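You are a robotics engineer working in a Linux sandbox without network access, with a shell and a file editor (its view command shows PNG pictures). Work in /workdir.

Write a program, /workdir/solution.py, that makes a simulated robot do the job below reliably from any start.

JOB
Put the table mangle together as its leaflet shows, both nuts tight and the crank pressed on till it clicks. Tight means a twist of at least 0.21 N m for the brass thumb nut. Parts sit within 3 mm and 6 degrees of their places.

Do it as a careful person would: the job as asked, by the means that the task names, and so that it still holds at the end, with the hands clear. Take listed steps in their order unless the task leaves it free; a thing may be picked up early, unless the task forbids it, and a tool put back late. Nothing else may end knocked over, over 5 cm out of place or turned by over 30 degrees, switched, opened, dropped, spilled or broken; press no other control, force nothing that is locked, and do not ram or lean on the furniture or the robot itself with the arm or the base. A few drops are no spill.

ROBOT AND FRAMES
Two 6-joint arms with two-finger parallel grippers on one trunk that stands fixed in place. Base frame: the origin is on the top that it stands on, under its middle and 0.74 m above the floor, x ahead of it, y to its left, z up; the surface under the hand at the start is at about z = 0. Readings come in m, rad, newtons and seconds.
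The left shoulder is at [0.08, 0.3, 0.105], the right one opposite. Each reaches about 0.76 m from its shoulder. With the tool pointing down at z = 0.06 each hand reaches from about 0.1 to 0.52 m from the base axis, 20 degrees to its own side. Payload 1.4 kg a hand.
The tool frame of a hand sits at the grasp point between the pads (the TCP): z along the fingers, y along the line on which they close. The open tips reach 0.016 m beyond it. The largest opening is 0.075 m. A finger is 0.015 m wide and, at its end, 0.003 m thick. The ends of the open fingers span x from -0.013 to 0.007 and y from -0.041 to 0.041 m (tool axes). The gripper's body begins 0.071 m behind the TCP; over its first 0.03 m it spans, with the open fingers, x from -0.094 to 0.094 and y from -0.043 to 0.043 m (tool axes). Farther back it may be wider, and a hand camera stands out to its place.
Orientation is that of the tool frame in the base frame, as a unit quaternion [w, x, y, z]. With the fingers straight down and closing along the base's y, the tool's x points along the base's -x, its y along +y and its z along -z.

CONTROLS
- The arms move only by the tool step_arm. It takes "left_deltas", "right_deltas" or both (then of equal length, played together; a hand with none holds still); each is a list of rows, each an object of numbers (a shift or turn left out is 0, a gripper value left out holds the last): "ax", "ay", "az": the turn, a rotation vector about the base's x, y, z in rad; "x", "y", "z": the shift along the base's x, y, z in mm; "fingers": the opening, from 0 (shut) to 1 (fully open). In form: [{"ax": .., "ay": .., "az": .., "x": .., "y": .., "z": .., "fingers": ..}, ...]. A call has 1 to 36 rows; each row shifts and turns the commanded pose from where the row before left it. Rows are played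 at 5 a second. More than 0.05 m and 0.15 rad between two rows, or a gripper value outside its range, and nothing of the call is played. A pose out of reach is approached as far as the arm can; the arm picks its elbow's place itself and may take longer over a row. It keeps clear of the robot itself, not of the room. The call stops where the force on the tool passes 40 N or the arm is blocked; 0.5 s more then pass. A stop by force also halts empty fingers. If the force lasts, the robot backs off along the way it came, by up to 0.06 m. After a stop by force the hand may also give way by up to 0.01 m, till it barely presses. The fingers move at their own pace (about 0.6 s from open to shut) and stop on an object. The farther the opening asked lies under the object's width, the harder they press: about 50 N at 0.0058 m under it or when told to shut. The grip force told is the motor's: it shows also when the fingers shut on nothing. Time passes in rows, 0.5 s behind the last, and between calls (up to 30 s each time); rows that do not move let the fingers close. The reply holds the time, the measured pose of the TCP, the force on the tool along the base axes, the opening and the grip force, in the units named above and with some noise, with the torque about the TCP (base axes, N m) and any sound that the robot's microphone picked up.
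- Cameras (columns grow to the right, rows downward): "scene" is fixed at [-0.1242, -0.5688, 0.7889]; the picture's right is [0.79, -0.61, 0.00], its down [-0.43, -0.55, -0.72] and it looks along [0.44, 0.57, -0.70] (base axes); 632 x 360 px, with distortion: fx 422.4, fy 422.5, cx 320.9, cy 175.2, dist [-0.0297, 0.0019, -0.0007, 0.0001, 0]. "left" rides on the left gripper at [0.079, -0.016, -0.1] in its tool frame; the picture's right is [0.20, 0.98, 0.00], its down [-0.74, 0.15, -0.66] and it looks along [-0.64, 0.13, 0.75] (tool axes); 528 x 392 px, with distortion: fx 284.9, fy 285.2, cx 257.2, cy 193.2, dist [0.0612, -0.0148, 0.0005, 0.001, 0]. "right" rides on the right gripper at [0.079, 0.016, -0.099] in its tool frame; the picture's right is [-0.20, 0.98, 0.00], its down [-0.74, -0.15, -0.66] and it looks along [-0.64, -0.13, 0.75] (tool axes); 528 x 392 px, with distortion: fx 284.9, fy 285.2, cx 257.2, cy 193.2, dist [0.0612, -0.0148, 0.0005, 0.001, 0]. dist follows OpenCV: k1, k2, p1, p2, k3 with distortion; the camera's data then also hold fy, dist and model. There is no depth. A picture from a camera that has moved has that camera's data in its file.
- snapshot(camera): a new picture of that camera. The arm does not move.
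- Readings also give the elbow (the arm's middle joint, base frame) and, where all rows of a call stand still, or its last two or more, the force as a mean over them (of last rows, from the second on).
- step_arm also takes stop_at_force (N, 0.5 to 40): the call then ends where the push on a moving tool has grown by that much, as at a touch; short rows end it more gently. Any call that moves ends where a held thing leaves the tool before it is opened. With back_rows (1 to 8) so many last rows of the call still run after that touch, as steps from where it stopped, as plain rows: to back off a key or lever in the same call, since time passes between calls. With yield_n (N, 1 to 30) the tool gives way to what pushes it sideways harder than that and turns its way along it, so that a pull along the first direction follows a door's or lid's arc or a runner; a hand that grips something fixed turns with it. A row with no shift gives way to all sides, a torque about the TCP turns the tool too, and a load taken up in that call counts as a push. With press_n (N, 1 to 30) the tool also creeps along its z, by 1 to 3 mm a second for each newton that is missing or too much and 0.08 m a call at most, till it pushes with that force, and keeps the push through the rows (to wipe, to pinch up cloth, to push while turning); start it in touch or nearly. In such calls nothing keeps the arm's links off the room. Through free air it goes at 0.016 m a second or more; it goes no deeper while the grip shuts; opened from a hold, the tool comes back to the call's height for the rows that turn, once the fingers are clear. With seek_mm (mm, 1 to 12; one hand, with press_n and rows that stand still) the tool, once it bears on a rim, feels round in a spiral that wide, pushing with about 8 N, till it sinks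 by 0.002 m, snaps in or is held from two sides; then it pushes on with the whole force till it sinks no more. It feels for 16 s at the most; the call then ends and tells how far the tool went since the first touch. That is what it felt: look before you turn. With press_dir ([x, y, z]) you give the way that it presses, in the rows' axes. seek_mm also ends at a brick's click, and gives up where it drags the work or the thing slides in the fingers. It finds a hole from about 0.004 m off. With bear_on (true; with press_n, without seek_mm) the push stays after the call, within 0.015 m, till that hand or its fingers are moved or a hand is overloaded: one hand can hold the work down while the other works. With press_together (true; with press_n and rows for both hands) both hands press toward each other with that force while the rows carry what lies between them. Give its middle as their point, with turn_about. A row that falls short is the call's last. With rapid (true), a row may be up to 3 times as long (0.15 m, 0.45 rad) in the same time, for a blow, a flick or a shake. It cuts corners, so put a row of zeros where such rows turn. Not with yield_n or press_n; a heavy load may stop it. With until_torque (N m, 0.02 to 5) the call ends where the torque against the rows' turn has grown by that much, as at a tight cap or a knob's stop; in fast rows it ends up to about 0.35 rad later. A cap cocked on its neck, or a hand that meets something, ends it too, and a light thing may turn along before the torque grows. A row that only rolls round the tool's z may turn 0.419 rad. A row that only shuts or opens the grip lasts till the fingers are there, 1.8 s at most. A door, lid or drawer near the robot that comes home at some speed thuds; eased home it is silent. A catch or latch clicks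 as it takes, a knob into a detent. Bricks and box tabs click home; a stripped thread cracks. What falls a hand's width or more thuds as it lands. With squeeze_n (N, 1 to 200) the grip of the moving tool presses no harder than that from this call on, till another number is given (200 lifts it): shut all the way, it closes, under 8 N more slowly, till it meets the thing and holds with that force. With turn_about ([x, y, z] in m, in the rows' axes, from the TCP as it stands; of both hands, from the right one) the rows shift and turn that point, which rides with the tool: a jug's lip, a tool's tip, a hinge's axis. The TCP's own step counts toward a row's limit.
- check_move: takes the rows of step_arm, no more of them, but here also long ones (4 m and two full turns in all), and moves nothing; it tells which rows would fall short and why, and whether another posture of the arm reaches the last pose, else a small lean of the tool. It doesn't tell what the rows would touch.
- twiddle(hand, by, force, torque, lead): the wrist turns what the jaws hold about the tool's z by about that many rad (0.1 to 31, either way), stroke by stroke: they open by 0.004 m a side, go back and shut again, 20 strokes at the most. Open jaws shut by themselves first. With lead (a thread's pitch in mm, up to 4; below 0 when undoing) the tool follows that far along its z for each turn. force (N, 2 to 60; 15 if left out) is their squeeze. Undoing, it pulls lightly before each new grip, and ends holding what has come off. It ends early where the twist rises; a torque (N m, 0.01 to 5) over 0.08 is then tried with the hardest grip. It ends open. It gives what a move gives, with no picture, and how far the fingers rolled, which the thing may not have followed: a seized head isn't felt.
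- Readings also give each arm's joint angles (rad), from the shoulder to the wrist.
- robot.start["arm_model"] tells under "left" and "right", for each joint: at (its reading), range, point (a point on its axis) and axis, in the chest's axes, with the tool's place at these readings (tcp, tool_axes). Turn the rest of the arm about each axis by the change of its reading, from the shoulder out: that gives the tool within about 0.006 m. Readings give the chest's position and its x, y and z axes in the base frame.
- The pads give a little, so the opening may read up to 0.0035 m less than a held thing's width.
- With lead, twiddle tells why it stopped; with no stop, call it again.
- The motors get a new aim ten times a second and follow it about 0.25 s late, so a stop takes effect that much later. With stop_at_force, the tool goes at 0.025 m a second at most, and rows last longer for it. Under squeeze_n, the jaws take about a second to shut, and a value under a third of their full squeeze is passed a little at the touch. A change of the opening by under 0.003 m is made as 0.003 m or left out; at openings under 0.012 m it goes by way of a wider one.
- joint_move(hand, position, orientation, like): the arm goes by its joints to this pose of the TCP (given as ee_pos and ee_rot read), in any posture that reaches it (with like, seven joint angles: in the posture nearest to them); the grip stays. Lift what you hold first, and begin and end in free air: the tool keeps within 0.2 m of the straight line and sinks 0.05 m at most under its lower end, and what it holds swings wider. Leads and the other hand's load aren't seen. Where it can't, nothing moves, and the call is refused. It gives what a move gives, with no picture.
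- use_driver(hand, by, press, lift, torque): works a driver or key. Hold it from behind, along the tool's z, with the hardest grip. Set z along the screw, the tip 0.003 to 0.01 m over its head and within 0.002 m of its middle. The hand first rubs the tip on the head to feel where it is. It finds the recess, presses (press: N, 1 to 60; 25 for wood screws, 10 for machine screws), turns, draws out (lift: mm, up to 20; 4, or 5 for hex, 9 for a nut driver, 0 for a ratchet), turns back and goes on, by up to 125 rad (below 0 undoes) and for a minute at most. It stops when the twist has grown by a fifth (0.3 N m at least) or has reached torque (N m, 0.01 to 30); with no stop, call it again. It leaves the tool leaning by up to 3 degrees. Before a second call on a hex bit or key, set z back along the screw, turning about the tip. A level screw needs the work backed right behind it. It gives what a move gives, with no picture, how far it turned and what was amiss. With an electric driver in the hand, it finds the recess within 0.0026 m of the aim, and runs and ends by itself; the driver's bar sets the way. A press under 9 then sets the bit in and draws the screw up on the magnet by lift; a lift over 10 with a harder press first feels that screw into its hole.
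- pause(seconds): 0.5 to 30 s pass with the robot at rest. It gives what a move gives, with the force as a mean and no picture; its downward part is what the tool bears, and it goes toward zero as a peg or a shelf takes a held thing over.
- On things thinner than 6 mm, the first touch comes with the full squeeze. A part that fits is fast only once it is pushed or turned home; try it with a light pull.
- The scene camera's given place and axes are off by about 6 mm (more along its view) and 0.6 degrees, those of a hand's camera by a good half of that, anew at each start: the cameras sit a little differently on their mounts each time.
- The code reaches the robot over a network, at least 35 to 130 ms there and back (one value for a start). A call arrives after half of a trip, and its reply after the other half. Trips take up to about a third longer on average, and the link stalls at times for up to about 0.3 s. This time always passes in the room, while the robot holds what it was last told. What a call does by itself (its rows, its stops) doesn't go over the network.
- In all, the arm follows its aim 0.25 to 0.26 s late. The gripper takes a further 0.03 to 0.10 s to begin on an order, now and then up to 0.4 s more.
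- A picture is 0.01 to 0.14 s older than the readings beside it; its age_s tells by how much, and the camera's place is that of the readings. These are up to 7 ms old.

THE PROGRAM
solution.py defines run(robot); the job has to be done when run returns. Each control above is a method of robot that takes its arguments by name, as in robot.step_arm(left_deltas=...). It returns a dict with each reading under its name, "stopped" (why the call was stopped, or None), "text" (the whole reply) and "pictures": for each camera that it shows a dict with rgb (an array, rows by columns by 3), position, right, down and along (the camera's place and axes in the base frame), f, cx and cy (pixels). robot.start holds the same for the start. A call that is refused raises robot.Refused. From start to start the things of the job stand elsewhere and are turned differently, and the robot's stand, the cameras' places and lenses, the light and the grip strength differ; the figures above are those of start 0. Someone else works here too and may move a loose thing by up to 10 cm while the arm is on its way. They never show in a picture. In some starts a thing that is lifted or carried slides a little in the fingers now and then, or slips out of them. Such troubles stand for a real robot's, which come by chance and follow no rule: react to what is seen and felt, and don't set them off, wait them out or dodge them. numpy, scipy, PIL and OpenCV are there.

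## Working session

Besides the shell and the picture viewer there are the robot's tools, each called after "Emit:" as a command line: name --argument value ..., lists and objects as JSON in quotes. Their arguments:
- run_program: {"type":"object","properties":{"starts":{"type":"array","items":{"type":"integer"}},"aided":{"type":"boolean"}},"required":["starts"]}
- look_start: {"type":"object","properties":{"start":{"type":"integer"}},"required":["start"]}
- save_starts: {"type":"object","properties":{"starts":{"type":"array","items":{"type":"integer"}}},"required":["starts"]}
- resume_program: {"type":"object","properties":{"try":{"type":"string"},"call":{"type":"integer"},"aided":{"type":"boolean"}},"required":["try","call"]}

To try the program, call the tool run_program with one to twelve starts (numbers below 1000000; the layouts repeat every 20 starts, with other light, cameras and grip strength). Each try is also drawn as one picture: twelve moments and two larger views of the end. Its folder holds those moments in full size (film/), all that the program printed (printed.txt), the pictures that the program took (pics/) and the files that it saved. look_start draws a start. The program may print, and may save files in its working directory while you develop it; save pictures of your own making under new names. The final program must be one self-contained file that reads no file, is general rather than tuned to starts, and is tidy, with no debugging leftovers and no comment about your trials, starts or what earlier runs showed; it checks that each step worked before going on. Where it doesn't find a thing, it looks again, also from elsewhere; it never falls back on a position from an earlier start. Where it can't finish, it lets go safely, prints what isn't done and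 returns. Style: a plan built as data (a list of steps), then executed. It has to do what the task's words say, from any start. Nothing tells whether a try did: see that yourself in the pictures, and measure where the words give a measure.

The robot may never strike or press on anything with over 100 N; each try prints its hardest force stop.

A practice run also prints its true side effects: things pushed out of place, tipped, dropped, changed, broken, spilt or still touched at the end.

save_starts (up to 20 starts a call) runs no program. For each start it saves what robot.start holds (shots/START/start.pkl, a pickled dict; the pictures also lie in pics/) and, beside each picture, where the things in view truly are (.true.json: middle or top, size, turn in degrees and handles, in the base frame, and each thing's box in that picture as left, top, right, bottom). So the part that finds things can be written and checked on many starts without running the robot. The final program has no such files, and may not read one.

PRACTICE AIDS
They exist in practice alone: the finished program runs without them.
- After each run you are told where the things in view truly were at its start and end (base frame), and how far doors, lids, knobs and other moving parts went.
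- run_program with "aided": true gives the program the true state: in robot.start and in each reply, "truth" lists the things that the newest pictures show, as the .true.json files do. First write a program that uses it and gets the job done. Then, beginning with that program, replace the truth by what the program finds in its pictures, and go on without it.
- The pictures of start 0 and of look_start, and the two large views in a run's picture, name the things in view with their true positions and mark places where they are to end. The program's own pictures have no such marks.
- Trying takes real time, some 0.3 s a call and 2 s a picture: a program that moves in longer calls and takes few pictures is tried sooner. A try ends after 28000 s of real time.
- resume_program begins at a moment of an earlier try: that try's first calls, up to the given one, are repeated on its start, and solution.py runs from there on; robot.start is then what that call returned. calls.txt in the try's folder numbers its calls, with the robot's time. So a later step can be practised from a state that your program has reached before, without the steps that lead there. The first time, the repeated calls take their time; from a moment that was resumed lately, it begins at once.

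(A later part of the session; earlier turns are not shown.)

```bash
cd /workdir; cat src/70_robot.py src/75_finding.py
```

```text
# ----------------------------------------------------------------------------
# Moving and looking
# ----------------------------------------------------------------------------

PARKED = {hand: np.array([0.95 * side, -0.45, 1.0, 1.35, 0, 0]) for hand, side in SIDE.items()}
GOOD_FIT, FRAME_FIT, REST_FIT = 0.3, 0.42, 0.38
CLUTTER = 60.0


class Blocked(Trouble):
    """There is no clear way, and nothing has moved."""


class Dropped(Trouble):
    """The part has left the fingers."""


class Station:
    """The robot, and all that is known of the table before it."""

    def __init__(self, robot, kinds):
        self.robot, self.belief = robot, Belief()
        self.arms = {hand: Arm(hand, self.belief, robot.start) for hand in SIDE}
        self.frame, *self.parts = [self.belief.add(Part(kind), np.zeros(6)) for kind in (FRAMES, *kinds)]
        self.things, self.zones, self.clicks = [], [], 0

    def other(self, arm):
        return self.arms["left" if arm.name == "right" else "right"]

    def space(self, arm, without=(), parked=False, coming=()):
        """An arm's free space with the other one parked, or as it is and in the postures to come."""
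        other = self.other(arm)
        placed = [(thing.solid, thing.placed()) for thing in self.things if thing is not arm.load and thing not in without]
        return Space(arm, placed, self.zones, other, PARKED[other.name] if parked else [other.joints, *coming])

    def call(self, control, **arguments):
        reply = getattr(self.robot, control)(**arguments)
        for arm in self.arms.values():
            arm.read(reply)
        self.clicks += "click" in reply["text"] or "snap" in reply["text"]
        return reply

    def play(self, arm, path, fingers=None, free=True, leads=0.0, **options):
        """Go along a path of joint angles; `free` tells that nothing is touched on the way."""
        path = np.atleast_2d(path)
        if (arm.room(path) < -0.35).any():
            raise Trouble("a pose is out of the arm's reach")
        start = arm.joints
        for first in range(0, len(path), 36):
            piece, piece_leads = path[first:first + 36], np.broadcast_to(leads, path.shape)[first:first + 36]
            rows = arm.rows(piece, fingers, piece_leads)
            if len(piece) > 1:
                arm.link = piece[-2] - arm.offsets
            try:
                reply = self.call("step_arm", **{arm.name + "_deltas": rows}, **options)
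            except self.robot.Refused as refusal:
                self.call("pause", seconds=0.5)
                arm.lose_aim()
                raise Trouble(str(refusal)) from None
            if reply["stopped"]:
                arm.aim = link_poses(arm_base(arm.name), arm.motor_joints)[-1]
                raise (Dropped if "left the tool" in reply["stopped"] else Trouble)(reply["stopped"])
            if "out of reach" in reply["text"]:
                arm.lose_aim()
                free = False
        arm.travelled(np.abs(np.diff([start, *path], axis=0)).sum(0).max())
        moved = np.abs(path - start).max(0) * LEVER > 0.2
        if free and moved.any():
            arm.learn_drive(moved)

    def straight(self, arm, tool, step=8.0, **options):
        """Move the tool along a straight line, by so many mm a row."""
        start = arm.placed()
        distance, angle = apart(start, tool)
        count = int(max(distance, 250 * angle) / step) + 1
        self.play(arm, arm.solve(np.array([blend(start, tool, (k + 1) / count) for k in range(count)])), **options)

    def settle(self, arm, tool, tolerance=0.6, tries=5, loose=Z):
        """Correct what friction leaves of a move, mainly across the loose way; tells how far off the tool still is."""
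        for attempt in range(tries + 1):
            error = (arm.placed() - tool)[:3, 3]
            off = math.hypot(np.linalg.norm(error - 0.65 * (error @ loose) * loose), 40 * apart(arm.placed(), tool)[1])
            if off < tolerance or attempt == tries:
                return off
            self.straight(arm, tool)

    def travel(self, arm, joints, fingers=None, space=None):
        """Go through free air to a posture, with the fingers narrowed before or widened after."""
        if fingers is not None and fingers < arm.gap - 3:
            self.set_fingers(arm, fingers)
        space, load = space or self.space(arm), arm.burden
        route = next(filter(None, (space.route(arm.joints, joints, arm.gap, load, margin) for margin in (16, 8, 4))), None)
        if route is None:
            raise Blocked("no clear way")
        self.play(arm, joint_path(arm, arm.joints, route, 1.0 if load is None else 0.6))
        tool = link_poses(arm.parent.local, joints)[-1]
        if self.settle(arm, tool, 2.5, 2) > 6 and arm.room(joints) > 0.03:
            arm.lose_aim()
        if self.settle(arm, tool, 6, 2) > 12:
            raise Trouble("the arm did not get where it was sent")
        if fingers is not None and fingers > arm.gap + 3:
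            self.set_fingers(arm, fingers)

    def park(self, arm):
        if np.abs(arm.joints - PARKED[arm.name]).max() > 0.15:
            self.travel(arm, PARKED[arm.name])

    def set_fingers(self, arm, gap, **options):
        rows = [{"fingers": float(np.clip(gap / FULL_GAP, 0, 1))}, {}]
        self.call("step_arm", **{arm.name + "_deltas": rows}, **options)

    def snapshot(self, arm):
        shot = Shot(self.robot.snapshot(camera=arm.name)["pictures"][arm.name])
        arm.follow(solve_joints(arm_base(arm.name), shot.read @ inverse(camera_mount(arm.name))))
        return shot

    def in_sight(self, arm, without=None):
        """The solids that can hide something from an arm's camera, with their poses in it."""
        back, other = inverse(arm.camera.placed()), self.other(arm)
        solids = [(body.solid, body) for body in (arm, other, *self.things) if body is not without]
        return [(solid, back @ body.placed()) for solid, body in (*solids, (OWN_PALM, arm), (WRIST, other))]

    def suppose(self, part, parent, pose, sigma):
        self.belief.assume(part, parent, pose)
        self.belief.widen(part, part.wobble(sigma))

    def measure(self, arm, shot, body):
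        """Fit a body to a picture and, if it is there, learn from that. Tells whether it was."""
        pose, slope = relative(arm.camera, body), self.belief.slope(arm.camera, body)
        extents, rough = np.ptp(body.solid.corners, axis=0), 0.2 if body is self.frame or body is arm else 0.6
        line = pose[:3, :3].T @ apply(pose, body.solid.marks.mean(0))
        spans = np.maximum(np.roll(extents, 1), np.roll(extents, 2))
        noise = np.diag(np.square([0.2] * 3 + list(rough * 1.3 / spans)))
        noise[:3, :3] += np.outer(line, line) * (rough / np.median(extents)) ** 2
        prior = slope @ self.belief.covariance @ slope.T + noise + np.diag(np.square([0.4] * 3 + list(0.4 / spans)))
        least, fair = (FRAME_FIT, 0.48) if body is self.frame else (GOOD_FIT, 0.58)
        others = self.in_sight(arm, body)
        fit = best_fit(shot, body.solid, pose, prior, others, least + 0.1)
        if body is not arm and fit.support < fair and fit.count >= FEW_EDGES:
            wide = best_fit(shot, body.solid, pose, prior + body.straying(), others, fair + 0.1)
            if wide.support > max(fit.support + 0.15, 0.5) and wide.count >= 40:
                fit, prior = wide, prior + body.straying()
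                self.belief.widen(body, body.straying())
                self.strayed(body, wide)
        self.noted(arm, shot, body, pose, fit)
        if fit.support < least or fit.count < FEW_EDGES:
            return False
        soften = np.linalg.inv(np.eye(6) + 0.5 * fit.information @ noise)
        evidence = (fit.information + np.linalg.inv(prior)) @ fit.values
        self.belief.learn(slope, 0.5 * soften @ fit.information, 0.5 * soften @ evidence)
        return True

    def look(self, arm, *bodies):
        """Take a picture and measure the frame and the bodies in it; tells whether all of these were there."""
        shot = self.snapshot(arm)
        if self.frame not in bodies:
            self.measure(arm, shot, self.frame)
        return all([self.measure(arm, shot, body) for body in bodies])

    def take_view(self, arm, joints, points, worth, hiding, coming=()):
        """Go to the best of some postures for seeing points; worth(rows, eyes, shown) rates some of them."""
        cameras, other = link_poses(arm.parent.local, joints)[-1] @ arm.camera.local, self.other(arm)
        backs = np.linalg.inv(cameras)
        seen = apply(backs, points)
        shown = unhidden(arm.name, seen)

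        def ranked(rows):
            effort = 0.05 * np.abs(joints[rows] - arm.joints).sum(1)
            return rows[np.argsort(effort - worth(rows, cameras[rows, :3, 3], shown[rows]))]

        solids = [(thing.solid, thing.placed()) for thing in (*hiding, other)] + [(WRIST, other.placed())]
        space, order, clear = self.space(arm, coming=coming), ranked(np.arange(len(joints))), []
        for first in range(0, len(order), 80):
            batch = order[first:first + 80]
            clear += list(batch[space.clearance(joints[batch], FULL_GAP, floor=CLUTTER) > 18][:7])
            if len(clear) > 50:
                break
        for k in clear:
            shown[k] &= unblocked([(solid, backs[k] @ pose) for solid, pose in solids], seen[k])
        for k in ranked(np.array(clear, int))[:6]:
            with suppress(Blocked):
                self.travel(arm, joints[k], FULL_GAP, space)
                return True
        return False

    def view(self, arm, body, unlike=(), coming=(), overhead=False):
        """Take the camera to where it learns most about a body, in a posture unlike the given ones."""
        pose, marks = body.placed(), body.solid.marks
        doubt, middle = self.belief.doubt(None if body is self.frame else self.frame, body), apply(pose, marks.mean(0))
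        joints = viewpoints(arm, middle, (160, 210, 270, 340))
        novelty = np.zeros(len(joints))
        if len(unlike):
            novelty = np.linalg.norm((joints[:, None] - unlike) * (1.5, 1, 1, 1, 1, 0.5), axis=2).min(1).clip(0, 1.4)

        def worth(rows, eyes, shown):
            steepness = np.minimum(unit(eyes - middle)[:, 2], 0.8)
            return (2 * sharpness(doubt, marks, apply(inverse(pose), eyes), shown) + 0.8 * novelty[rows]
                    + 2 * shown.mean(1) + 6 * overhead * (steepness + shown.mean(1)))

        hiding = [thing for thing in self.things if thing is not body]
        return self.take_view(arm, joints, apply(pose, marks), worth, hiding, coming)

    def inspect(self, arm, body, unlike=()):
        """Look at a body from a good place; tells whether it was there."""
        return self.view(arm, body, unlike) and self.look(arm, body)

    def calibrate_camera(self, arm):
        """Find how the camera sits on its mount from the fingers in its pictures."""
        for gap in (25, 50, FULL_GAP):
            self.set_fingers(arm, gap)
            self.measure(arm, self.snapshot(arm), arm)

    def calibrate_arms(self):
        """Find each arm's errors from the frame, seen with the wrist in unlike postures."""
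        for arm in self.arms.values():
            self.park(self.other(arm))
            taken, good = [arm.joints], 0
            while good < 5:
                good += self.inspect(arm, self.frame, taken)
                taken.append(arm.joints)
                if len(taken) > 12:
                    raise Trouble("the frame cannot be made out")


# ----------------------------------------------------------------------------
# Finding parts
# ----------------------------------------------------------------------------

UNKNOWN = 0.3
LEVELS = (PILLAR_TOP + 10, SHELF_TOP + 8, BASE_TOP, 6.0)
LOOKALIKES = {BEARINGS: NUTS, NUTS: BEARINGS, WOOD_ROLLERS: BOARDS, BOARDS: WOOD_ROLLERS}
CONVINCING, LESS_CLEAR = 0.9, {FRAMES: 0.7, RUBBER_ROLLERS: 0.72, CRANKS: 0.75}
Sighting = namedtuple("Sighting", "worth kind pose")


def leaflet_zone(frame):
    """The space behind and to the left of the frame where the leaflet leans on its stand."""
    outline = ((85, 0), (175, 300), (400, 0), (400, 300))
    return Hull([(frame[0, 3] + x, frame[1, 3] + y, z) for x, z in outline for y in (200, 750)], "")


def within_reach(points):
    spans = [np.linalg.norm(points[..., :2] - arm_base(hand)[:2, 3], axis=-1) for hand in SIDE]
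    nearest = np.minimum(*spans)
    return (nearest > 55) & (nearest < 620) & (points[..., 0] > 15) & (points[..., 0] < 620)


@lru_cache(maxsize=None)
def probes(kind, rest):
    """Points on a lying part that show its colour, and points in the air just round it."""
    solid, pose, generator = kind.solid, kind.rests[rest], np.random.default_rng(0)
    coloured = [piece.distance(solid.surface) for piece in solid.pieces if piece.colour not in ("steel", "hole", "handle")]
    inside = generator.choice(solid.surface[np.min(coloured, 0) < 0.1], 90)
    gap = np.clip(0.12 * kind.size, 5, 14)
    cloud = generator.uniform(solid.corners.min(0) - 2 * gap, solid.corners.max(0) + 2 * gap, (20000, 3))
    halo = cloud[(np.abs(solid.distance(cloud) - gap) < 0.3 * gap) & (apply(pose, cloud)[:, 2] > 0)]
    return apply(pose, inside), apply(pose, generator.choice(halo, 130))


def match_colour(shot, camera, evidence, kind, rest, seeds):
    """The pose near some seeds in which a lying part best fills a patch of colour; also how full and how clearly."""
    generator, (inside, halo) = np.random.default_rng(0), probes(kind, rest)
    x, y, z = np.vstack([inside, halo]).T
    scatter = np.array([0.12 * kind.size, 0.12 * kind.size, 0, 0.3])
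    places = np.c_[generator.choice(seeds, 600), generator.uniform(-math.pi, math.pi, 600)]
    places += scatter * generator.normal(size=places.shape)
    for _ in range(6):
        cos, sin = np.cos(places[:, 3:]), np.sin(places[:, 3:])
        points = places[:, None, :3] + np.stack([cos * x - sin * y, sin * x + cos * y, 0 * cos + z], -1)
        values = sample(evidence, shot.project(apply(inverse(camera), points)))
        full = values[:, :len(inside)].mean(1)
        contrast = full - values[:, len(inside):].mean(1)
        order = np.argsort(-contrast - 0.3 * full)[:12]
        best, scatter = places[order], 0.6 * scatter
        places = np.vstack([best, np.repeat(best, 15, 0) + scatter * generator.normal(size=(180, 4))])
    return shift(*best[0, :3]) @ turn(Z, best[0, 3]) @ kind.rests[rest], full[order[0]], contrast[order[0]]


class Finder(Station):
    """Looks the table over for parts whose places are not known."""

    def __init__(self, robot, kinds):
        super().__init__(robot, kinds)
        self.ground = Ground(Shot(robot.start["pictures"]["scene"], on_hand=False))
        self.rest = Body("roller rest", REST, np.eye(4))
        self.finds, self.mirages, self.unseen = [], [], np.ones(Ground.cells.shape[:2])
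        self.leads = {part.kind: 0 * self.unseen for part in (self.frame, *self.parts)}
< truncated lines 290-298 >
...(self.unseen, nearness(part.middle, 90))
        self.lead(part.kind, part.middle, 70, 6)
        part.in_the_open = False

    def evidence(self, shot, colour, known):
        """How much each pixel speaks for a new thing of a colour, given the colours of the known things in view."""
        masked = (known != "") & ~np.isin(known, list({"green", "wood"} - {colour}))
        masked = cv2.dilate(cv2.resize(masked.astype(np.uint8), shot.size, interpolation=cv2.INTER_NEAREST), np.ones((7, 7)))
        return np.where((masked > 0) | (shot.margin < 3), np.float32(UNKNOWN), shot.mask(colour))

    def floor_under(self, kind, eye, ray):
        """The height of what a part that shows along a ray would lie on."""
        for level in LEVELS if kind.size < 100 else ():
            point = eye + ray * (level + kind.size / 3 - eye[2]) / ray[2]
            below = np.array([*point[:2], level - 0.3])
            if level < eye[2] and any(thing.solid.distance(apply(inverse(thing.placed()), below)) < 0 for thing in self.things):
                return level
        if kind in ROLLERS and self.rest not in self.things:
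            return CRADLE_Z - 22
        return 0.0 if kind is FRAMES else 2.0

    def guesses(self, shot, camera, evidence, kind, near):
        """Poses in which a kind of part would explain a patch of its colour, each with a bonus."""
        solid = cv2.morphologyEx((evidence > 0.5).astype(np.uint8), cv2.MORPH_OPEN, np.ones((3, 3)))
        count, labels = cv2.connectedComponents(cv2.dilate(solid, np.ones((3, 3))))
        eye, extents = camera[:3, 3], np.sort(np.ptp(kind.solid.corners, axis=0))
        for label in range(1, count):
            pixels = np.argwhere((labels == label) & (solid > 0))[:, ::-1]
            rays = shot.rays(pixels[::len(pixels) // 200 + 1]) @ camera[:3, :3].T
            rays = rays[rays[:, 2] < -0.3]
            if not len(rays):
                continue
            floor = self.floor_under(kind, eye, rays.mean(0))
            seeds = eye + rays * (floor + min(extents[0] / 2, 22) - eye[2]) / rays[:, 2:]
            seeds[:, 2] = floor
            seeds = seeds[near(seeds)]
            distance = np.linalg.norm(seeds.mean(0) - eye) if len(seeds) else np.inf
            share = len(pixels) * (distance / shot.focal[0]) ** 2 / (extents[1] * extents[2])
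            if distance > 800 or not 0.08 < share < 8:
                continue
            if kind.colour in ("metal", "red") and 0.2 < share < 3:
                self.lead(kind, seeds.mean(0), 35, 12)
            if distance > 520 and kind.size < 100:
                continue
            matches = [match_colour(shot, camera, evidence, kind, rest, seeds) for rest in range(len(kind.rests))]
            for rest, (pose, full, contrast) in enumerate(matches):
                self.matched(kind, rest, pose, full, contrast)
                if full > 0.5 and contrast > max(0.15, 0.7 * max(match[2] for match in matches)):
                    middle = shift(*apply(pose, kind.middle))
                    for angle in (0, math.pi / 2) if kind in (BEARINGS, BLOCKS) else (0,):
                        yield middle @ turn(Z, angle) @ inverse(middle) @ pose, 0.5 * contrast + 0.06 * (rest == 0)

    def cradles(self):
        """The poses that a roller can have on the rest."""
        return [self.rest.placed() @ shift(side * CRADLE_X, 0, CRADLE_Z) for side in BOTH if self.rest in self.things]

    def clashes(self, kind, pose):
        """Would a part in this pose lie within a known thing?"""
        points, middle = apply(pose, kind.load), apply(pose, kind.middle)
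        depths = [thing.solid.distance(apply(inverse(thing.placed()), points)) for thing in self.things if thing is not self.rest]
        return any((depth < 0).mean() > 0.2 for depth in depths) or self.zones[0].distance(middle) < -20

    def refuted(self, kind, pose):
        """Has a closer look failed to show such a part here?"""
        return any(other is kind and np.linalg.norm(apply(pose, kind.middle) - point) < 15 for other, point in self.mirages)

    def try_pose(self, shot, camera, kind, pose, others):
        """Fit a lying part to the edges near a guess; returns the share of its edges found and the better pose."""
        middle = shift(*apply(pose, kind.middle))
        tilt, rise = (2.5, 7) if kind is FRAMES else (0.7, min(2.5, kind.size / 60))
        sigma = sigmas((2 + kind.size / 40, 2 + kind.size / 40, rise), (tilt, tilt, 2 + 200 / kind.size))

        def moved(values):
            return middle @ motion(values) @ inverse(middle) @ pose

        fit = fit_edges(shot, lambda v: [(kind.solid, inverse(camera) @ moved(v))], np.diag(sigma ** 2), others)
        ray = middle[:3, 3] + fit.values[:3] - camera[:3, 3]
        better = moved(np.r_[fit.values[:3] - ray * fit.values[2] / min(ray[2], -60), 0, 0, fit.values[5]])
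        seen = apply(inverse(camera) @ better, kind.load)
        shown = (shot.shows(seen) & unblocked(others, seen)).mean()
        return fit.support * min(1.0, fit.count / (25 + kind.size / 3), shown / (0.8 if kind.size < 250 else 0.6)), better

    def try_both_ways(self, shot, camera, kind, pose, others):
        """The same for a part that may also lie the other way round; in doubt it faces as it is to be fitted."""
        support, pose = self.try_pose(shot, camera, kind, pose, others)
        middle = shift(*apply(pose, (kind.solid.pieces[0].corners.mean(0) if kind in ROLLERS else kind.middle)))
        twin = middle @ turn(Z, math.pi) @ inverse(middle) @ pose
        if apart(kind.nearest(twin, pose), pose)[1] < 0.3:
            return support, pose
        both = [self.try_pose(shot, camera, kind, each, others) for each in (pose, twin)]
        return max(both, key=lambda tried: tried[0] + 0.02 * tried[1][0, 0])

    def sightings(self, arm, shot, kinds, near=within_reach, expected=()):
        """The new parts of some kinds that a picture shows, best first; one that looks alike may win instead."""
        camera, others = arm.camera.placed(), self.in_sight(arm)
        grid = np.stack(np.meshgrid(np.arange(2, shot.size[0], 4), np.arange(2, shot.size[1], 4)), -1)
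        known = cast_all(others, shot.rays(grid.reshape(-1, 2)))[1].reshape(grid.shape[:2])
        found = []
        for kind in dict.fromkeys([*kinds, *(LOOKALIKES.get(kind, kind) for kind in kinds)]):
            guesses = list(self.guesses(shot, camera, self.evidence(shot, kind.colour, known), kind, near))
            guesses += [(pose, 0.42) for pose in self.cradles() if kind in ROLLERS and near(pose[:3, 3])]
            guesses += [(pose, 0.43) for pose in expected if kind in kinds]
            for pose, bonus in guesses:
                if not self.clashes(kind, pose):
                    support, better = self.try_both_ways(shot, camera, kind, pose, others)
                    self.tried(kind, better, support, bonus)
                    worth = support + bonus - 0.1 * self.refuted(kind, better)
                    if support > FRAME_FIT and worth > LESS_CLEAR.get(kind, CONVINCING):
                        found.append(Sighting(worth, kind, better))
                    elif support > FRAME_FIT and worth > 0.72 and not self.refuted(kind, better):
                        self.lead(kind, apply(better, kind.middle), 35, 12)
        chosen = []
        for sighting in sorted(found, key=lambda sighting: -sighting.worth):
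            points = apply(sighting.pose, sighting.kind.load)
            gaps = [other.kind.solid.distance(apply(inverse(other.pose), points)) for other in chosen]
            if all(gap.min() > -1.5 and (gap < 0.7).mean() < 0.3 for gap in gaps):
                chosen.append(sighting)
        return [sighting for sighting in chosen if sighting.kind in kinds]

    def find_rest(self, arm, shot):
        """Make out the rest under the rubber roller, with the wooden one beside it."""
        for roller in [thing.placed() for thing in self.things if thing.solid is RUBBER_ROLLER]:
            guesses = [shift(*roller[:2, 3]) @ turn(Z, heading(roller) + angle) @ shift(-CRADLE_X) for angle in (0, math.pi)]
            support, pose = max((self.try_pose(shot, arm.camera.placed(), LADEN_RESTS, guess, self.in_sight(arm))
                                 for guess in guesses), key=lambda tried: tried[0])
            self.tried(LADEN_RESTS, pose, support, 0)
            if support > REST_FIT:
                self.rest.local = pose
                self.things.append(self.rest)

    def adopt(self, arm, shot, part, pose):
        """Take a sighting for a part, if measuring it bears that out."""
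        sigma = sigmas((15, 15, 0.05), (0.02, 0.02, 4)) if part is self.frame else sigmas((3, 3, 2.2), (0.4, 0.4, 3))
        self.suppose(part, None, pose, sigma)
        if self.measure(arm, shot, part):
            self.things.append(part)
            self.finds.append((part.kind, part.middle))
            self.belief.widen(part, 0.04 * part.straying())

    def chances(self, parts):
        """Where some missing parts may yet be: on what is not bare table, by leads and near parts of their size."""
        if self.frame in parts:
            return self.unseen * nearness(400 * X, 170)
        weights = np.where(self.ground.bare, 0.12, 1.0) * nearness(self.frame.middle, 380)
        for thing in self.things:
            weights[thing.solid.distance(apply(inverse(thing.placed()), Ground.cells)) < 25] *= 0.2
        for small in {part.kind.size < 100 for part in parts}:
            company = [nearness(point, 120) for kind, point in self.finds if (kind.size < 100) == small]
            weights += 1.5 * np.max([0 * weights, *company], 0) * np.where(self.ground.bare, 0.3, 1.0)
        return self.unseen * (weights + sum(self.leads[kind] for kind in {part.kind for part in parts}))

    def scan(self, weights, reach):
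        """Take a camera to where it sees the most of the weighted cells, and note them as seen; returns its arm."""
        cells = Ground.cells.reshape(-1, 3) + 10 * Z
        points = DICE.choice(cells, 300, p=weights.ravel() / weights.sum())
        spans = cdist(points, points)
        heavy = (spans < 0.25 * reach).sum(1).argmax()
        arm = self.nearer_arm(points[heavy] + DICE.normal(0, 130, 3))
        targets = [points[heavy], *DICE.choice(points[spans[heavy] < 0.4 * reach], 4)]
        joints = np.vstack([viewpoints(arm, target, (0.6 * reach, 0.8 * reach)) for target in targets])

        def quality(rays):
            distance = np.linalg.norm(rays, axis=-1)
            return np.clip((rays[..., 2] / distance - 0.4) / 0.3, 0, 1) / (1 + (distance / reach) ** 6)

        def worth(_, eyes, shown):
            return 12 * (shown * quality(eyes[:, None] - points)).mean(1)

        self.park(self.other(arm))
        self.take_view(arm, DICE.permutation(joints)[:1500], points, worth, self.things)
        camera = arm.camera.placed()
        seen = apply(inverse(camera), cells)
        shown = unhidden(arm.name, seen) & unblocked(self.in_sight(arm), seen)
        spared = np.where(np.linalg.norm(cells - points[heavy], axis=1) < 0.25 * reach, 0.8, 1.0)
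        self.unseen *= (spared * (1 - 0.8 * shown * quality(camera[:3, 3] - cells))).reshape(weights.shape)
        return arm

    def nearer_arm(self, point):
        return self.arms["left" if point[1] > 0 else "right"]

    def search(self, parts, views, reach=420.0):
        """Look from one place after another till the parts are found; tells whether all of them were."""
        for _ in range(views):
            weights = self.chances([part for part in parts if part not in self.things])
            arm = self.scan(weights * within_reach(Ground.cells) * (self.zones[0].distance(Ground.cells) > 0), reach)
            shot = self.snapshot(arm)
            if self.frame in self.things:
                self.measure(arm, shot, self.frame)
            for first in (True, False):
                missing = [part for part in parts if part not in self.things and (part.kind is RUBBER_ROLLERS) == first]
                for sighting in self.sightings(arm, shot, [part.kind for part in missing]) if missing else ():
                    for part in [part for part in missing if part.kind is sighting.kind and part not in self.things][:1]:
                        self.adopt(arm, shot, part, sighting.pose)
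                if first and self.rest not in self.things:
                    self.find_rest(arm, shot)
            if all(part in self.things for part in parts):
                return True
        return False

    def fold_arms(self):
        """Raise the hands up and back from wherever they are, and find how the cameras sit."""
        for arm in self.arms.values():
            if arm.placed()[2, 3] < STUD_TOP + 60:
                lifts = arm.joints + np.array([(0, -0.2, -0.1, 0, 0, 0), (0, -0.45, -0.1, -0.1, 0, 0)])
                self.play(arm, joint_path(arm, arm.joints, [*lifts, PARKED[arm.name]]))
            self.calibrate_camera(arm)

    def find_frame(self):
        """Look for the frame from high above the near part of the table."""
        self.zones = [box((500, 900), (-900, 900), (0, 400), ""), box((220, 900), (-900, 900), (60, STUD_TOP + 20), "")]
        if not self.search([self.frame], 14, reach=600):
            raise Trouble("the frame is not to be seen")
        if math.cos(heading(self.frame.local)) < 0:
            self.suppose(self.frame, None, self.frame.local @ turn(Z, math.pi), sigmas((10, 10, 0.05), (0.02, 0.02, 2)))
        self.zones, self.finds, self.unseen = [leaflet_zone(self.frame.local)], [], np.ones_like(self.unseen)

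    def survey(self):
        self.search(self.parts, 16)

    def locate(self, part):
        """Make sure from close by where and how a loose part lies, and search for it if it is gone."""
        taken = {hand: [] for hand in SIDE}
        for _ in range(5):
            if part not in self.things and not self.search([part], 14):
                break
            arm, middle = self.nearer_arm(part.middle), part.middle
            for arm in (arm, self.other(arm)):
                self.park(self.other(arm))
                if self.view(arm, part, taken[arm.name], overhead=True):
                    break
            taken[arm.name].append(arm.joints)
            shot = self.snapshot(arm)
            self.measure(arm, shot, self.frame)
            self.things.remove(part)
            found = self.sightings(arm, shot, [part.kind], lambda points: np.linalg.norm(points - middle, axis=-1) < 150,
                                   [part.placed()])
            if found:
                self.adopt(arm, shot, part, found[0].pose)
            if part not in self.things:
                self.mirages.append((part.kind, middle))
                self.miss(part)
            elif np.linalg.norm(part.middle - middle) < 20:
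                return
            else:
                part.in_the_open = False
        self.mirages.clear()
        raise Trouble(f"the {part.name} is not to be found")
```

```bash
cd /workdir; cat src/80_handling.py src/85_fastening.py src/90_plan.py
```

```text
# ----------------------------------------------------------------------------
# Handling parts
# ----------------------------------------------------------------------------

SLIDING = sigmas((1.5, 0.1, 1.5), (0.2, 2.5, 0.2))
Errand = namedtuple("Errand", "part seat hand index")
PECKS = [(0, 0), (0, 0), (1, 0), (-1, 0), (0, 1), (0, -1), (1, 1), (-1, -1), (1, -1), (-1, 1)]


def seated_doubt(seat):
    return sigmas(0.7 + 2.8 * np.abs(seat.out), (2, 2 + 6 * abs(seat.out[1]), 2))


def sits(part, seat):
    """Is a part as near to its seat as the eye can tell? It cannot be too deep, and a crank may swing."""
    home = part.kind.nearest(seat.pose, part.local)
    off = apply(part.local, part.kind.middle) - apply(home, part.kind.middle)
    if part.kind is CRANKS:
        return (part.local - home)[:3, 3] @ seat.out < 9 and part.local[1, 1] > math.cos(12 * DEG)
    return off @ seat.out < 3.2 and np.linalg.norm(np.cross(off, seat.out)) < 3.2 and apart(part.local, home)[1] < 6.5 * DEG


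class Fitter(Finder):
    """Picks parts up, passes them on and puts them into their seats."""

    def __init__(self, robot, kinds):
        super().__init__(robot, kinds)
        self.errand, self.uneven = None, []

    def pick(self, part, hold):
        arm, grasp, kind = hold.arm, hold.grasp, part.kind
        self.park(self.other(arm))
        self.travel(arm, hold.joints[-1], grasp.width + OPENING)

        def tool(height):
            return shift(z=height) @ kind.nearest(part.placed(), hold.pose) @ grasp.tool

        arm.escape = arm.placed()
        for height in (22, 3, 0):
            seen = self.look(arm, part)
            distance, angle = apart(tool(0), hold.pose @ grasp.tool)
            if (not seen and height > 0) or distance > 10 or angle > 15 * DEG:
                raise Trouble(f"the {part.name} is not where it was")
            self.straight(arm, tool(height))
        if self.settle(arm, tool(0), 0.7) > 3:
            raise Trouble(f"the fingers do not get round the {part.name}")
        part.in_the_open = False
        part.local = kind.nearest(part.placed(), hold.pose)
        self.grip(arm, part, grasp)
        self.shift_weight(arm, kind.weight)
        self.straight(arm, shift(z=LIFT) @ arm.placed(), 5)
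        arm.escape = None
        self.check_load(arm)

    def grip(self, arm, part, grasp):
        """Shut the fingers on a part, which turns and moves into the middle between the pads."""
        self.set_fingers(arm, 0, squeeze_n=part.kind.squeeze)
        if not -4.5 < arm.gap - grasp.width < 2.5:
            self.set_fingers(arm, max(arm.gap + 6, grasp.width + OPENING))
            raise Trouble(f"the fingers did not close on the {part.name} as they should")
        off = as_motion(relative(arm, part) @ grasp.tool) * (1, 0, 1, 0, 1, 0)
        self.suppose(part, arm, motion(off) @ inverse(grasp.tool), sigmas((1.5, 0.25, 1.5), (0.6, 3, 0.6)))
        arm.load, arm.grasp = part, grasp

    def shift_weight(self, arm, weight):
        """Take a load's weight on or off, without moving the tool."""
        point, change = apply(arm.load.local, arm.load.kind.middle), weight - arm.weight
        arm.bear(weight, point)
        if abs(change) > 1:
            leads = np.outer(np.linspace(-0.75, 0, 4), arm.lead(arm.joints, change * Z, point))
            self.play(arm, [arm.joints] * 4, free=False, leads=leads)

    def check_load(self, arm):
        if arm.gap < arm.grasp.width - 5:
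            raise Dropped(f"the {arm.load.name} has slipped out")
        self.belief.widen(arm.load, arm.load.wobble(SLIDING))
        self.look(arm, arm.load)

    def release(self, arm, parent, pose, sigma, opening=7):
        self.shift_weight(arm, 0)
        part, arm.load = arm.load, None
        self.set_fingers(arm, arm.gap + opening)
        self.suppose(part, parent, pose, sigma)

    def seating(self, hold, seat, distance):
        """The tool's pose that has the held part at a distance from its seat, leaning no more than it must."""
        arm, frame = hold.arm, self.frame.placed()
        chosen, most, onward = seat.attitudes[hold.attitude]
        grip = inverse(frame @ chosen) @ hold.pose
        grip = arm.load.kind.nearest(np.eye(4), grip) @ inverse(arm.load.local)
        ahead = frame @ shift(*distance * seat.out)
        for pose, cost, _ in seat.attitudes:
            if cost < most and not len(onward):
                joints = arm.solve(ahead @ pose @ grip)
                if arm.room(joints) > 0.025 and self.space(arm).clearance(joints, arm.gap) > 1.5:
                    return ahead @ pose @ grip
        return ahead @ chosen @ grip

    def work_in(self, arm, tool, out):
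        """Push the tool toward a pose, circling once if it sticks; tells how far it is still short of it."""
        u, v = across(out)
        self.straight(arm, tool, 2, free=False)
        self.note('work', arm, tool)
        if (arm.placed() - tool)[:3, 3] @ out > 3:
            angles = np.linspace(0, 4 * math.pi, 17)[1:]
            steps = [3.5 * math.sin(angle / 4) * (math.cos(angle) * u + math.sin(angle) * v) for angle in angles]
            self.play(arm, arm.solve(np.array([shift(*step) @ tool for step in steps])), free=False)
            self.note('work', arm, tool)
        return (arm.placed() - tool)[:3, 3] @ out

    def enter(self, hold, seat):
        """Bring the held part into its seat; returns the arms that have it in sight."""
        arm, part, out = hold.arm, hold.arm.load, self.frame.placed()[:3, :3] @ seat.out
        self.travel(arm, arm.solve(self.seating(hold, seat, seat.hover)))
        arm.escape = arm.placed()
        self.check_load(arm)
        high = min(seat.entry + 12, seat.hover)
        self.straight(arm, self.seating(hold, seat, high))
        self.look(arm, part)
        coming = [arm.solve(self.seating(hold, seat, distance)) for distance in spread(seat.release, seat.hover, 35)]
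        watchers = [arm, self.other(arm)] if self.view(self.other(arm), part, coming=coming) else [arm]
        bumps = 0
        for aside in PECKS:
            if arm.room(arm.solve(self.seating(hold, seat, seat.entry))) < 0.01:
                raise Trouble(f"the {part.name} has turned too far in the fingers")
            for distance in (high, seat.entry + 5):
                self.straight(arm, self.seating(hold, seat, distance))
                for watcher in watchers:
                    self.look(watcher, part)
            offset = shift(*seat.play * np.dot(aside, across(out)))
            above = offset @ self.seating(hold, seat, seat.entry + 3)
            self.straight(arm, above)
            self.settle(arm, above, 0.7, 3, out)
            self.note('above', arm, above)
            if (arm.placed() - above)[:3, 3] @ out > 6:
                bumps += 1
                if bumps > 1:
                    break
                self.belief.widen(part, part.straying())
                continue
            for distance in spread(seat.entry - 6, min(seat.release, seat.entry - 6), 12):
                short = self.work_in(arm, offset @ self.seating(hold, seat, distance), out)
                if short > 3:
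                    break
            if distance + short < seat.enough + 1:
                return watchers
            self.belief.widen(part, part.wobble(SLIDING))
        raise Trouble(f"the {part.name} does not go in")

    def let_down(self, arm, seat):
        """Lower a crank that is on its shaft by the handle, which turns between the pads, till it hangs."""
        frame, start = self.frame.placed(), arm.placed()
        angle = as_motion(inverse(seat.pose) @ relative(self.frame, arm.load))[4]
        arc = np.array([apply(frame @ seat.pose @ turn(Y, step), HANDLE) for step in spread(angle, 0, 4 * DEG)])
        tools = np.array([shift(*step) @ start for step in arc - arc[0] + 2 * frame[:3, 1]])
        self.set_fingers(arm, 0, squeeze_n=6)
        self.play(arm, arm.solve(tools), free=False)
        self.note('down', arm, tools[-1])

    def insert(self, hold, seat):
        """Put the held part into its seat and let go; tells whether it was then seen."""
        arm, part = hold.arm, hold.arm.load
        self.clicks = 0
        watchers = self.enter(hold, seat)
        for watcher in watchers:
            self.look(watcher, part)
        self.save_rel('in', part)
        if len(seat.attitudes[hold.attitude].onward):
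            self.let_down(arm, seat)
            away = arm.placed() @ shift(z=-45)
        else:
            away = self.seating(hold, seat, max(seat.hover, seat.release + 30))
            away = away if arm.room(arm.solve(away)) > 0.02 else self.seating(hold, seat, seat.hover)
        self.release(arm, self.frame, part.kind.nearest(seat.pose, relative(self.frame, part)), seated_doubt(seat))
        part.seat = seat
        self.straight(arm, away)
        arm.escape = None
        return any([self.look(watcher, part) for watcher in watchers])

    def confirm(self, part, seen):
        """Make sure by eye that a part sits in its seat; one that does not counts as loose again."""
        seat, taken, amiss = part.seat, {hand: [] for hand in SIDE}, []
        nearer = self.nearer_arm(apply(self.frame.placed(), seat.pose[:3, 3]) - 0.5 * self.frame.local[:3, 3])
        for arm in (None, nearer, self.other(nearer), nearer, self.other(nearer)):
            if arm is not None:
                self.suppose(part, self.frame, part.kind.nearest(seat.pose, part.local), seated_doubt(seat))
                self.park(self.other(arm))
                seen = self.inspect(arm, part, taken[arm.name])
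                taken[arm.name].append(arm.joints)
            self.save_rel('seat %s' % seen, part)
            if seen and sits(part, seat):
                self.suppose(part, self.frame, part.kind.nearest(seat.pose, part.local), sigmas(0.7, 1))
                return
            if seen:
                amiss.append(part.placed())
            if len(amiss) == 3:
                break
        part.seat = None
        self.suppose(part, None, amiss[-1] if amiss else part.placed(), sigmas(2, 3))
        if not amiss:
            self.miss(part)
        raise Trouble(f"the {part.name} does not sit in its place")

    def put_down(self, arm, hold):
        part = arm.load

        def tool(height):
            return shift(z=height) @ hold.pose @ inverse(part.local)

        self.travel(arm, arm.solve(tool(LIFT)))
        arm.escape = arm.placed()
        self.check_load(arm)
        self.straight(arm, tool(10))
        self.settle(arm, tool(8), 0.8, 3)
        self.straight(arm, tool(-2), 2, free=False)
        if (arm.placed() - tool(0))[2, 3] > 5.5:
            self.uneven.append(apply(hold.pose, part.kind.middle))
            raise Trouble(f"there is something under the {part.name}")
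        self.release(arm, None, hold.pose, sigmas((1.5, 1.5, 0.4), (0.2, 0.2, 2)), 12)
        self.straight(arm, shift(z=LIFT) @ arm.placed())
        arm.escape, part.in_the_open = None, True
        self.look(arm, part)

    def holder(self, part):
        """The number of the arm that holds a part and that of the grasp most like the present one, or None."""
        for hand, arm in enumerate(self.arms.values()):
            if arm.load is part:
                gaps = np.array([apart(tool, inverse(part.local)) for tool in part.kind.tools])
                return hand, int((gaps @ (1, 40)).argmin())
        return None

    def plan_moves(self, part, seat):
        """The first pair of holds on a part's cheapest way to its seat, and whether that pair gets it there."""
        kind, count, held = part.kind, len(part.kind.grasps), self.holder(part)
        spaces = [self.space(arm, (part,), parked=True) for arm in self.arms.values()]
        grasps = [dict(enumerate(kind.grasps)) for _ in spaces]
        handy = {index: grasp for index, grasp in enumerate(kind.grasps) if part.in_the_open or not grasp.swivels}
        picks = [{} if held else lifting_holds(space, kind, handy, part.placed()) for space in spaces]
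        if held:
            picks[held[0]][held[1]] = Hold(0.0, part.parent, None, None, None)
            grasps[held[0]][held[1]] = part.parent.grasp._replace(tool=inverse(part.local))
        places = [seating_holds(space, kind, each, self.frame.placed(), seat) for space, each in zip(spaces, grasps)]
        first, last = (np.concatenate([hold_costs(kind, found) for found in ends]) + part.setbacks.ravel()
                       for ends in (picks, places))
        cost, chain, stops = cheapest_chain(first, [], last)
        if cost > (UNFIT - 1 if kind in ROLLERS else 1.5):
            poses, between = self.resting_places(part, spaces[0])
            checked = {}
            while True:
                cost, chain, stops = cheapest_chain(first, between, last)
                open_ends = {(stop, link // count) for k, stop in enumerate(stops) for link in chain[k:k + 2]} - set(checked)
                if not open_ends:
                    break
                for stop, hand in open_ends:
                    row = between[stop, hand * count:(hand + 1) * count]
                    likely = {index: grasps[hand][index] for index in np.flatnonzero(row < UNFIT)}
                    checked[stop, hand] = lifting_holds(spaces[hand], kind, likely, poses[stop])
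                    row[:] = np.maximum(row, hold_costs(kind, checked[stop, hand]))
        if cost >= UNFIT:
            self.errand = Errand(part, seat, *held) if held else None
            raise Trouble(f"no way to bring the {part.name} to its place")
        hand, index = divmod(chain[0], count)
        self.planned(cost, chain, stops, count, stops and poses, picks[hand][index], places[chain[-1] // count][chain[-1] % count])
        self.errand = Errand(part, seat, hand, index)
        return picks[hand][index], (checked[stops[0], hand] if stops else places[hand])[index], not stops

    def resting_places(self, part, space):
        """Poses in which a part can be put down to be taken anew, and the rough cost of each grasp there."""
        kind, spots = part.kind, self.free_spots()
        if kind in ROLLERS:
            turned = np.array([pose @ shift(z=-22) for pose in self.cradles() if not self.clashes(kind, pose)]).reshape(-1, 4, 4)
            return turned @ kind.rests[0], np.hstack([rough_costs(arm, kind, kind.rests[0], turned) for arm in self.arms.values()])
        upright = part.parent is None and kind.rests[0][2, :3] @ part.placed()[2, :3] > 0.9
        poses, costs = [], []
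        for rest in kind.rests[:1 if upright else 3]:
            turned = np.array([shift(*spot) @ turn(Z, angle) for spot in spots for angle in kind.headings(rest, 22.5)])
            points = apply(turned @ rest, kind.load)
            free = space.tree.query(points + 22 * Z, distance_upper_bound=30)[0].min(1) > 18
            if kind.size > 50:
                free &= (self.ground.flat_at(points) | (turned[:, 2, 3:] > 1)).all(1)
            poses += list(turned[free] @ rest)
            detours = np.linalg.norm(turned[free, :3, 3] - part.middle, axis=1, keepdims=True) / 3000
< truncated lines 285-311 >
...ind into a seat."""
        def fitness(part):
            span = np.linalg.norm(part.middle - apply(self.frame.placed(), seat.pose[:3, 3]))
            return part.seat is not seat, self.holder(part) is None, part.tries // 2, part not in self.things, span

        part = min((part for part in self.parts if part.kind is kind and part.seat in (None, seat)), key=fitness)
        part.tries += 1
        self.confirm(part, part.seat is None and self.insert(self.bring(part, seat), seat))
        self.errand = None

    def recover(self, dropped):
        """After a trouble: take stock of what the hands hold, and back them out into free air."""
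        for arm in self.arms.values():
            part = arm.load
            if part is not None and (dropped or arm.gap < arm.grasp.width - 5):
                arm.load = None
                arm.bear(0.0, np.zeros(3))
                self.lose(part)
                self.set_fingers(arm, arm.grasp.width + 6)
            if arm.escape is not None:
                escape, arm.escape = arm.escape, None
                if arm.load is None and arm.gap > 3:
                    self.set_fingers(arm, arm.gap + 5)
                self.straight(arm, escape, free=False)
            self.unwedge(arm)
        if self.errand is not None:
            part, _, hand, index = self.errand
            gaps = np.array([apart(tool, part.kind.tools[index]) for tool in part.kind.tools])
            part.setbacks[hand] += 0.35 * np.exp(-gaps @ (0.1, 5))
            if self.holder(part) and part.setbacks[hand, index] > 0.6:
                self.set_aside(part.parent)

    def unwedge(self, arm):
        """Raise a hand that has no room to move off in."""
        space, raised = self.space(arm), shift(z=25) @ arm.placed()
        if space.clearance(arm.joints, arm.gap, arm.burden) < 2 and arm.room(arm.solve(raised)) > 0.02:
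            before, after = space.clearance(np.array([arm.joints, arm.solve(raised)]), arm.gap)
            if after >= min(before, 5):
                self.straight(arm, raised, 4, free=False)

    def lose(self, part):
        """A part has fallen: into its seat if it was right over it, else to somewhere below."""
        pose, seat = relative(self.frame, part), self.errand.seat
        if np.linalg.norm(np.cross((pose - seat.pose)[:3, 3], seat.out)) < 8:
            self.suppose(part, self.frame, part.kind.nearest(seat.pose, pose), seated_doubt(seat))
            part.seat = seat
        else:
            self.suppose(part, None, part.placed(), sigmas(20, 20))
            self.miss(part)

    def set_aside(self, arm):
        """Put down what a hand holds, wherever there is room."""
        part, (hand, index) = arm.load, self.holder(arm.load)
        space, grasps = self.space(arm), {index: arm.grasp._replace(tool=inverse(part.local))}
        poses, costs = self.resting_places(part, space)
        for stop in np.argsort(costs[:, hand * len(part.kind.grasps) + index])[:20]:
            for hold in lifting_holds(space, part.kind, grasps, poses[stop]).values():
                return self.put_down(arm, hold)
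        raise Trouble(f"no room to put the {part.name} down")

    def withdraw(self):
        """Empty the hands and take them away from the work."""
        for arm in self.arms.values():
            if arm.load is not None:
                self.set_aside(arm)
        for arm in self.arms.values():
            with suppress(Blocked):
                self.park(arm)
        for arm in self.arms.values():
            self.park(arm)


# ----------------------------------------------------------------------------
# Screwing nuts down and pressing the crank on
# ----------------------------------------------------------------------------

NUT_PINCH = 14.0
FINGERTIP = np.array([4.0, 0, 13.5])
NUT_GAP, LIGHT_SQUEEZE, FIRM_SQUEEZE = 40.0, 12.0, 30.0
TIGHT_TWIST = 0.25
BACKING, HARDEST_PUSH = 12.0, 36.0
BEARING_STEP = 5 * DEG
Stroke = namedtuple("Stroke", "worth arm tool start sweep")


class Assembler(Fitter):
    def best_stroke(self, nut, seat):
        """The longest clockwise sweep round a stud that a hand can make at all the nut's heights."""
        bearings = np.arange(0, -2 * math.pi, -BEARING_STEP)
        turns = np.array([turn(Z, bearing) for bearing in bearings])
        axes = [self.frame.placed() @ seat.pose @ shift(z=height) for height in (TIGHT_Z - THREAD_Z, 5)]
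        strokes = []
        for arm in self.arms.values():
            space = self.space(arm, (nut,), parked=True)
            for tilt in np.arange(-70, 71, 10) * DEG:
                tool = shift(z=NUT_PINCH) @ turn(Y, math.pi + tilt) @ shift(z=-PAD)
                joints = np.array([arm.solve(axis @ turns @ tool) for axis in axes])
                good = (arm.room(joints).min(0) > 0.08) & (np.abs(joints[..., 4]).max(0) < 1.15)
                if good.any():
                    good[good] = space.clearance(joints[:, good].reshape(-1, 6), 40).reshape(2, -1).min(0) > 2.5
                for first in np.flatnonzero(good & ~np.roll(good, 1)):
                    sweep = (np.roll(good, -first).argmin() - 1) * BEARING_STEP
                    spare = max(0.0, sweep - 2.6) / 2
                    strokes.append(Stroke(min(sweep, 2.6) - 0.3 * abs(tilt), arm, tool, bearings[first] - spare, sweep - 2 * spare))
        if not strokes:
            raise Trouble("the nut is out of reach")
        return max(strokes, key=lambda stroke: stroke.worth)

    def on_nut(self, nut, seat, stroke, bearing, lift=0.0):
        height = relative(self.frame, nut)[2, 3] + lift
        return self.frame.placed() @ shift(*seat.pose[:2, 3], height) @ turn(Z, bearing) @ stroke.tool

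    def twist(self, arm, nut):
        """The torque against a clockwise turn of the nut, in N m."""
        lever = (arm.placed() - nut.placed())[:3, 3] / 1000
        return arm.torque[2] + np.cross(lever, arm.force)[2]

    def sweep(self, nut, seat, stroke, start, end, lift, **options):
        tools = [self.on_nut(nut, seat, stroke, bearing, lift) for bearing in spread(start, end, 0.12)[1:]]
        self.play(stroke.arm, stroke.arm.solve(np.array(tools)), **options)

    def tighten(self, seat):
        """Run a nut down its stud stroke by stroke, and turn it firmly till it stands the twist."""
        nut = next(part for part in self.parts if part.seat is seat)
        stroke = self.best_stroke(nut, seat)
        arm, end = stroke.arm, stroke.start - stroke.sweep
        self.park(self.other(arm))
        self.travel(arm, arm.solve(self.on_nut(nut, seat, stroke, stroke.start, 30)), NUT_GAP)
        arm.escape = arm.placed()
        self.look(arm, nut)
        self.straight(arm, self.on_nut(nut, seat, stroke, stroke.start), 4)
        free, squeeze, tight = [0.1], LIGHT_SQUEEZE, False
        for count in range(int(14 * math.pi / stroke.sweep) + 14):
            self.belief.widen(nut, nut.wobble(sigmas((0, 0, 0.4), 0)))
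            self.look(arm, nut)
            self.settle(arm, self.on_nut(nut, seat, stroke, stroke.start), 0.8, 3)
            height = relative(self.frame, nut)[2, 3]
            if height < TIGHT_Z + 0.7 or count * stroke.sweep > 13 * math.pi:
                squeeze = min(max(FIRM_SQUEEZE, squeeze + 2), 45)
            self.set_fingers(arm, 0, squeeze_n=squeeze)
            if abs(arm.gap - 27.2) > 2.5:
                raise Trouble("the fingers did not close on the nut as they should")
            marks, twists = np.linspace(stroke.start, end, 3 if squeeze == LIGHT_SQUEEZE else 9), []
            for last, bearing in zip(marks, marks[1:]):
                self.sweep(nut, seat, stroke, last, bearing, -1.5, free=False)
                twists.append(self.twist(arm, nut))
                tight = squeeze > LIGHT_SQUEEZE and twists[-1] > np.median(free) + TIGHT_TWIST
                if tight:
                    break
            self.note('k%d z %.1f sq %d twist %s' % (count, height, squeeze, np.round(twists, 2)), arm, arm.placed())
            free += twists * (squeeze == LIGHT_SQUEEZE)
            self.set_fingers(arm, NUT_GAP)
            if tight:
                break
            self.sweep(nut, seat, stroke, bearing, stroke.start, 0)
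        self.look(arm, nut)
        self.straight(arm, self.on_nut(nut, seat, stroke, bearing, 14))
        self.sweep(nut, seat, stroke, bearing, stroke.start, 14)
        self.straight(arm, arm.escape)
        arm.escape = None
        if not tight or relative(self.frame, nut)[2, 3] > TIGHT_Z + 2.5:
            raise Trouble("the nut is not down and tight")

    def best_poke(self, arm, point, way):
        """The tool's pose for pushing at a point along a way with the shut fingertips."""
        level = shift(*point)
        level[:3, :3] = np.array([*across(way), way]).T
        tools = np.array([level @ turn(Z, bearing) @ turn(X, lean) @ turn(Z, roll) @ shift(*-FINGERTIP)
                          for bearing in np.arange(0, 360, 20) * DEG for lean in np.arange(5, 56, 10) * DEG
                          for roll in np.arange(0, 360, 20) * DEG])
        joints = np.array([arm.solve(shift(*-back * way) @ tools) for back in (8, 30, -12)])
        rows = np.flatnonzero(arm.room(joints).min(0) > 0.12)
        leads = np.array([arm.lead(joints[0, row], 30 * way, FINGERTIP) for row in rows]).reshape(-1, 6)
        costs = np.linalg.norm(leads, axis=1) + (arm.room(joints[0, rows] + leads) < 0.05)
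        rows, costs = rows[np.argsort(costs)[:80]], np.sort(costs)[:80]
        clear = self.space(arm, parked=True).clearance(joints[:2, rows].reshape(-1, 6), 0).reshape(2, -1).min(0) > 2.5
        if not clear.any():
            raise Blocked("no way to push there")
        return tools[rows[clear][0]]

    def touch(self, arm, body, point, way):
        """Set the shut fingertips against a point of a body; returns the tool's pose there."""
        tool = self.best_poke(arm, apply(body.placed(), point), way)
        self.travel(arm, arm.solve(shift(*-30 * way) @ tool), 0)
        arm.escape = arm.placed()
        for back in (14, 6):
            self.look(arm, body)
            tool = shift(*apply(body.placed(), point) - apply(tool, FINGERTIP)) @ tool
            self.settle(arm, shift(*-back * way) @ tool, loose=way)
        self.straight(arm, tool, 2, free=False)
        return tool

    def push(self, arm, tool, way, start, end):
        """Change the force of fingertips that rest on something, in N."""
        joints = arm.solve(tool)
        leads = np.array([arm.lead(joints, force * way, FINGERTIP) for force in np.linspace(start, end, 5)[1:]])
        self.play(arm, [joints] * len(leads), free=False, leads=leads)

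    def press_crank(self, seat):
        """Press the crank on till it clicks, while the other hand holds the frame against the push."""
        crank, way = next(part for part in self.parts if part.seat is seat), self.frame.placed()[:3, 1]
        left, right, backing = self.arms["left"], self.arms["right"], None
        if self.clicks:
            return
        self.park(right)
        with suppress(Blocked):
            backing = self.touch(left, self.frame, (-20, 135.6, 90), -way)
        if backing is None:
            self.park(left)
        tool = aim = self.touch(right, crank, -24 * Y, way)
        if backing is not None:
            self.push(left, backing, -way, 0, BACKING)
            self.note('back', left, backing)
        for force in spread(0, HARDEST_PUSH, 4)[1:]:
            self.push(right, aim, way, force - 4, force)
            self.note('push %d' % force, right, tool)
            off = apply(right.placed() - tool, FINGERTIP)
            if self.clicks or off @ way > 14:
                break
            aim = shift(*-0.7 * (off - (off @ way) * way)) @ aim
        self.push(right, tool, way, force, 0)
        if backing is not None:
            self.push(left, backing, -way, BACKING, 0)
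        self.recover(False)
        self.belief.widen(self.frame, self.frame.straying())
        self.belief.widen(crank, crank.wobble(seated_doubt(seat)))
        self.look(right, crank)
        self.save_rel('pressed', crank)
        if not self.clicks:
            raise Trouble("the crank has not clicked")


# ----------------------------------------------------------------------------
# The plan
# ----------------------------------------------------------------------------

ATTEMPTS = 10
RIGHT, LEFT, FRONT, REAR = -1, 1, -1, 1
Step = namedtuple("Step", "title action arguments", defaults=((),))


def fitting(title, kind, seat):
    return Step("fit the " + title, Assembler.fit, (kind, seat))


def build_plan():
    """The steps in the leaflet's order."""
    nuts, crank = {"right": nut_seat(RIGHT), "left": nut_seat(LEFT)}, crank_seat()
    return [
        Step("fold the arms back", Assembler.fold_arms),
        Step("find the frame", Assembler.find_frame),
        Step("take the measure of the arms", Assembler.calibrate_arms),
        Step("find the parts", Assembler.survey),
        fitting("right bearing", BEARINGS, bearing_seat(RIGHT)),
        fitting("left bearing", BEARINGS, bearing_seat(LEFT)),
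        fitting("wooden roller", WOOD_ROLLERS, roller_seat(WOOD_Z)),
        fitting("rubber roller", RUBBER_ROLLERS, roller_seat(RUBBER_Z)),
        fitting("right pressure block", BLOCKS, block_seat(RIGHT)),
        fitting("left pressure block", BLOCKS, block_seat(LEFT)),
        fitting("right spring", SPRINGS, spring_seat(RIGHT)),
        fitting("left spring", SPRINGS, spring_seat(LEFT)),
        fitting("top beam", BEAMS, beam_seat()),
        *[fitting(side + " nut", NUTS, seat) for side, seat in nuts.items()],
        *[Step(f"tighten the {side} nut", Assembler.tighten, (seat,)) for side, seat in nuts.items()],
        fitting("front feed board", BOARDS, board_seat(FRONT)),
        fitting("rear feed board", BOARDS, board_seat(REAR)),
        fitting("crank", CRANKS, crank),
        Step("press the crank on", Assembler.press_crank, (crank,)),
    ]


def carry_out(assembler, step):
    """Try a step till it has worked; tells whether it did."""
    dropped = None
    for _ in range(ATTEMPTS):
        try:
            if dropped is not None:
                assembler.recover(dropped)
            step.action(assembler, *step.arguments)
            return True
        except (Trouble, ValueError, np.linalg.LinAlgError) as trouble:
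            print(f"{step.title}: {trouble}")
            dropped = isinstance(trouble, Dropped)
    with suppress(Trouble):
        assembler.recover(dropped)
    return False


def run(robot):
    plan = build_plan()
    assembler = Assembler(robot, [step.arguments[0] for step in plan if step.action is Assembler.fit])
    while plan and carry_out(assembler, plan[0]):
        plan.pop(0)
    carry_out(assembler, Step("take the hands away", Assembler.withdraw))
    print("Not done: " + "; ".join(step.title for step in plan) if plan else "The mangle is put together.")
```

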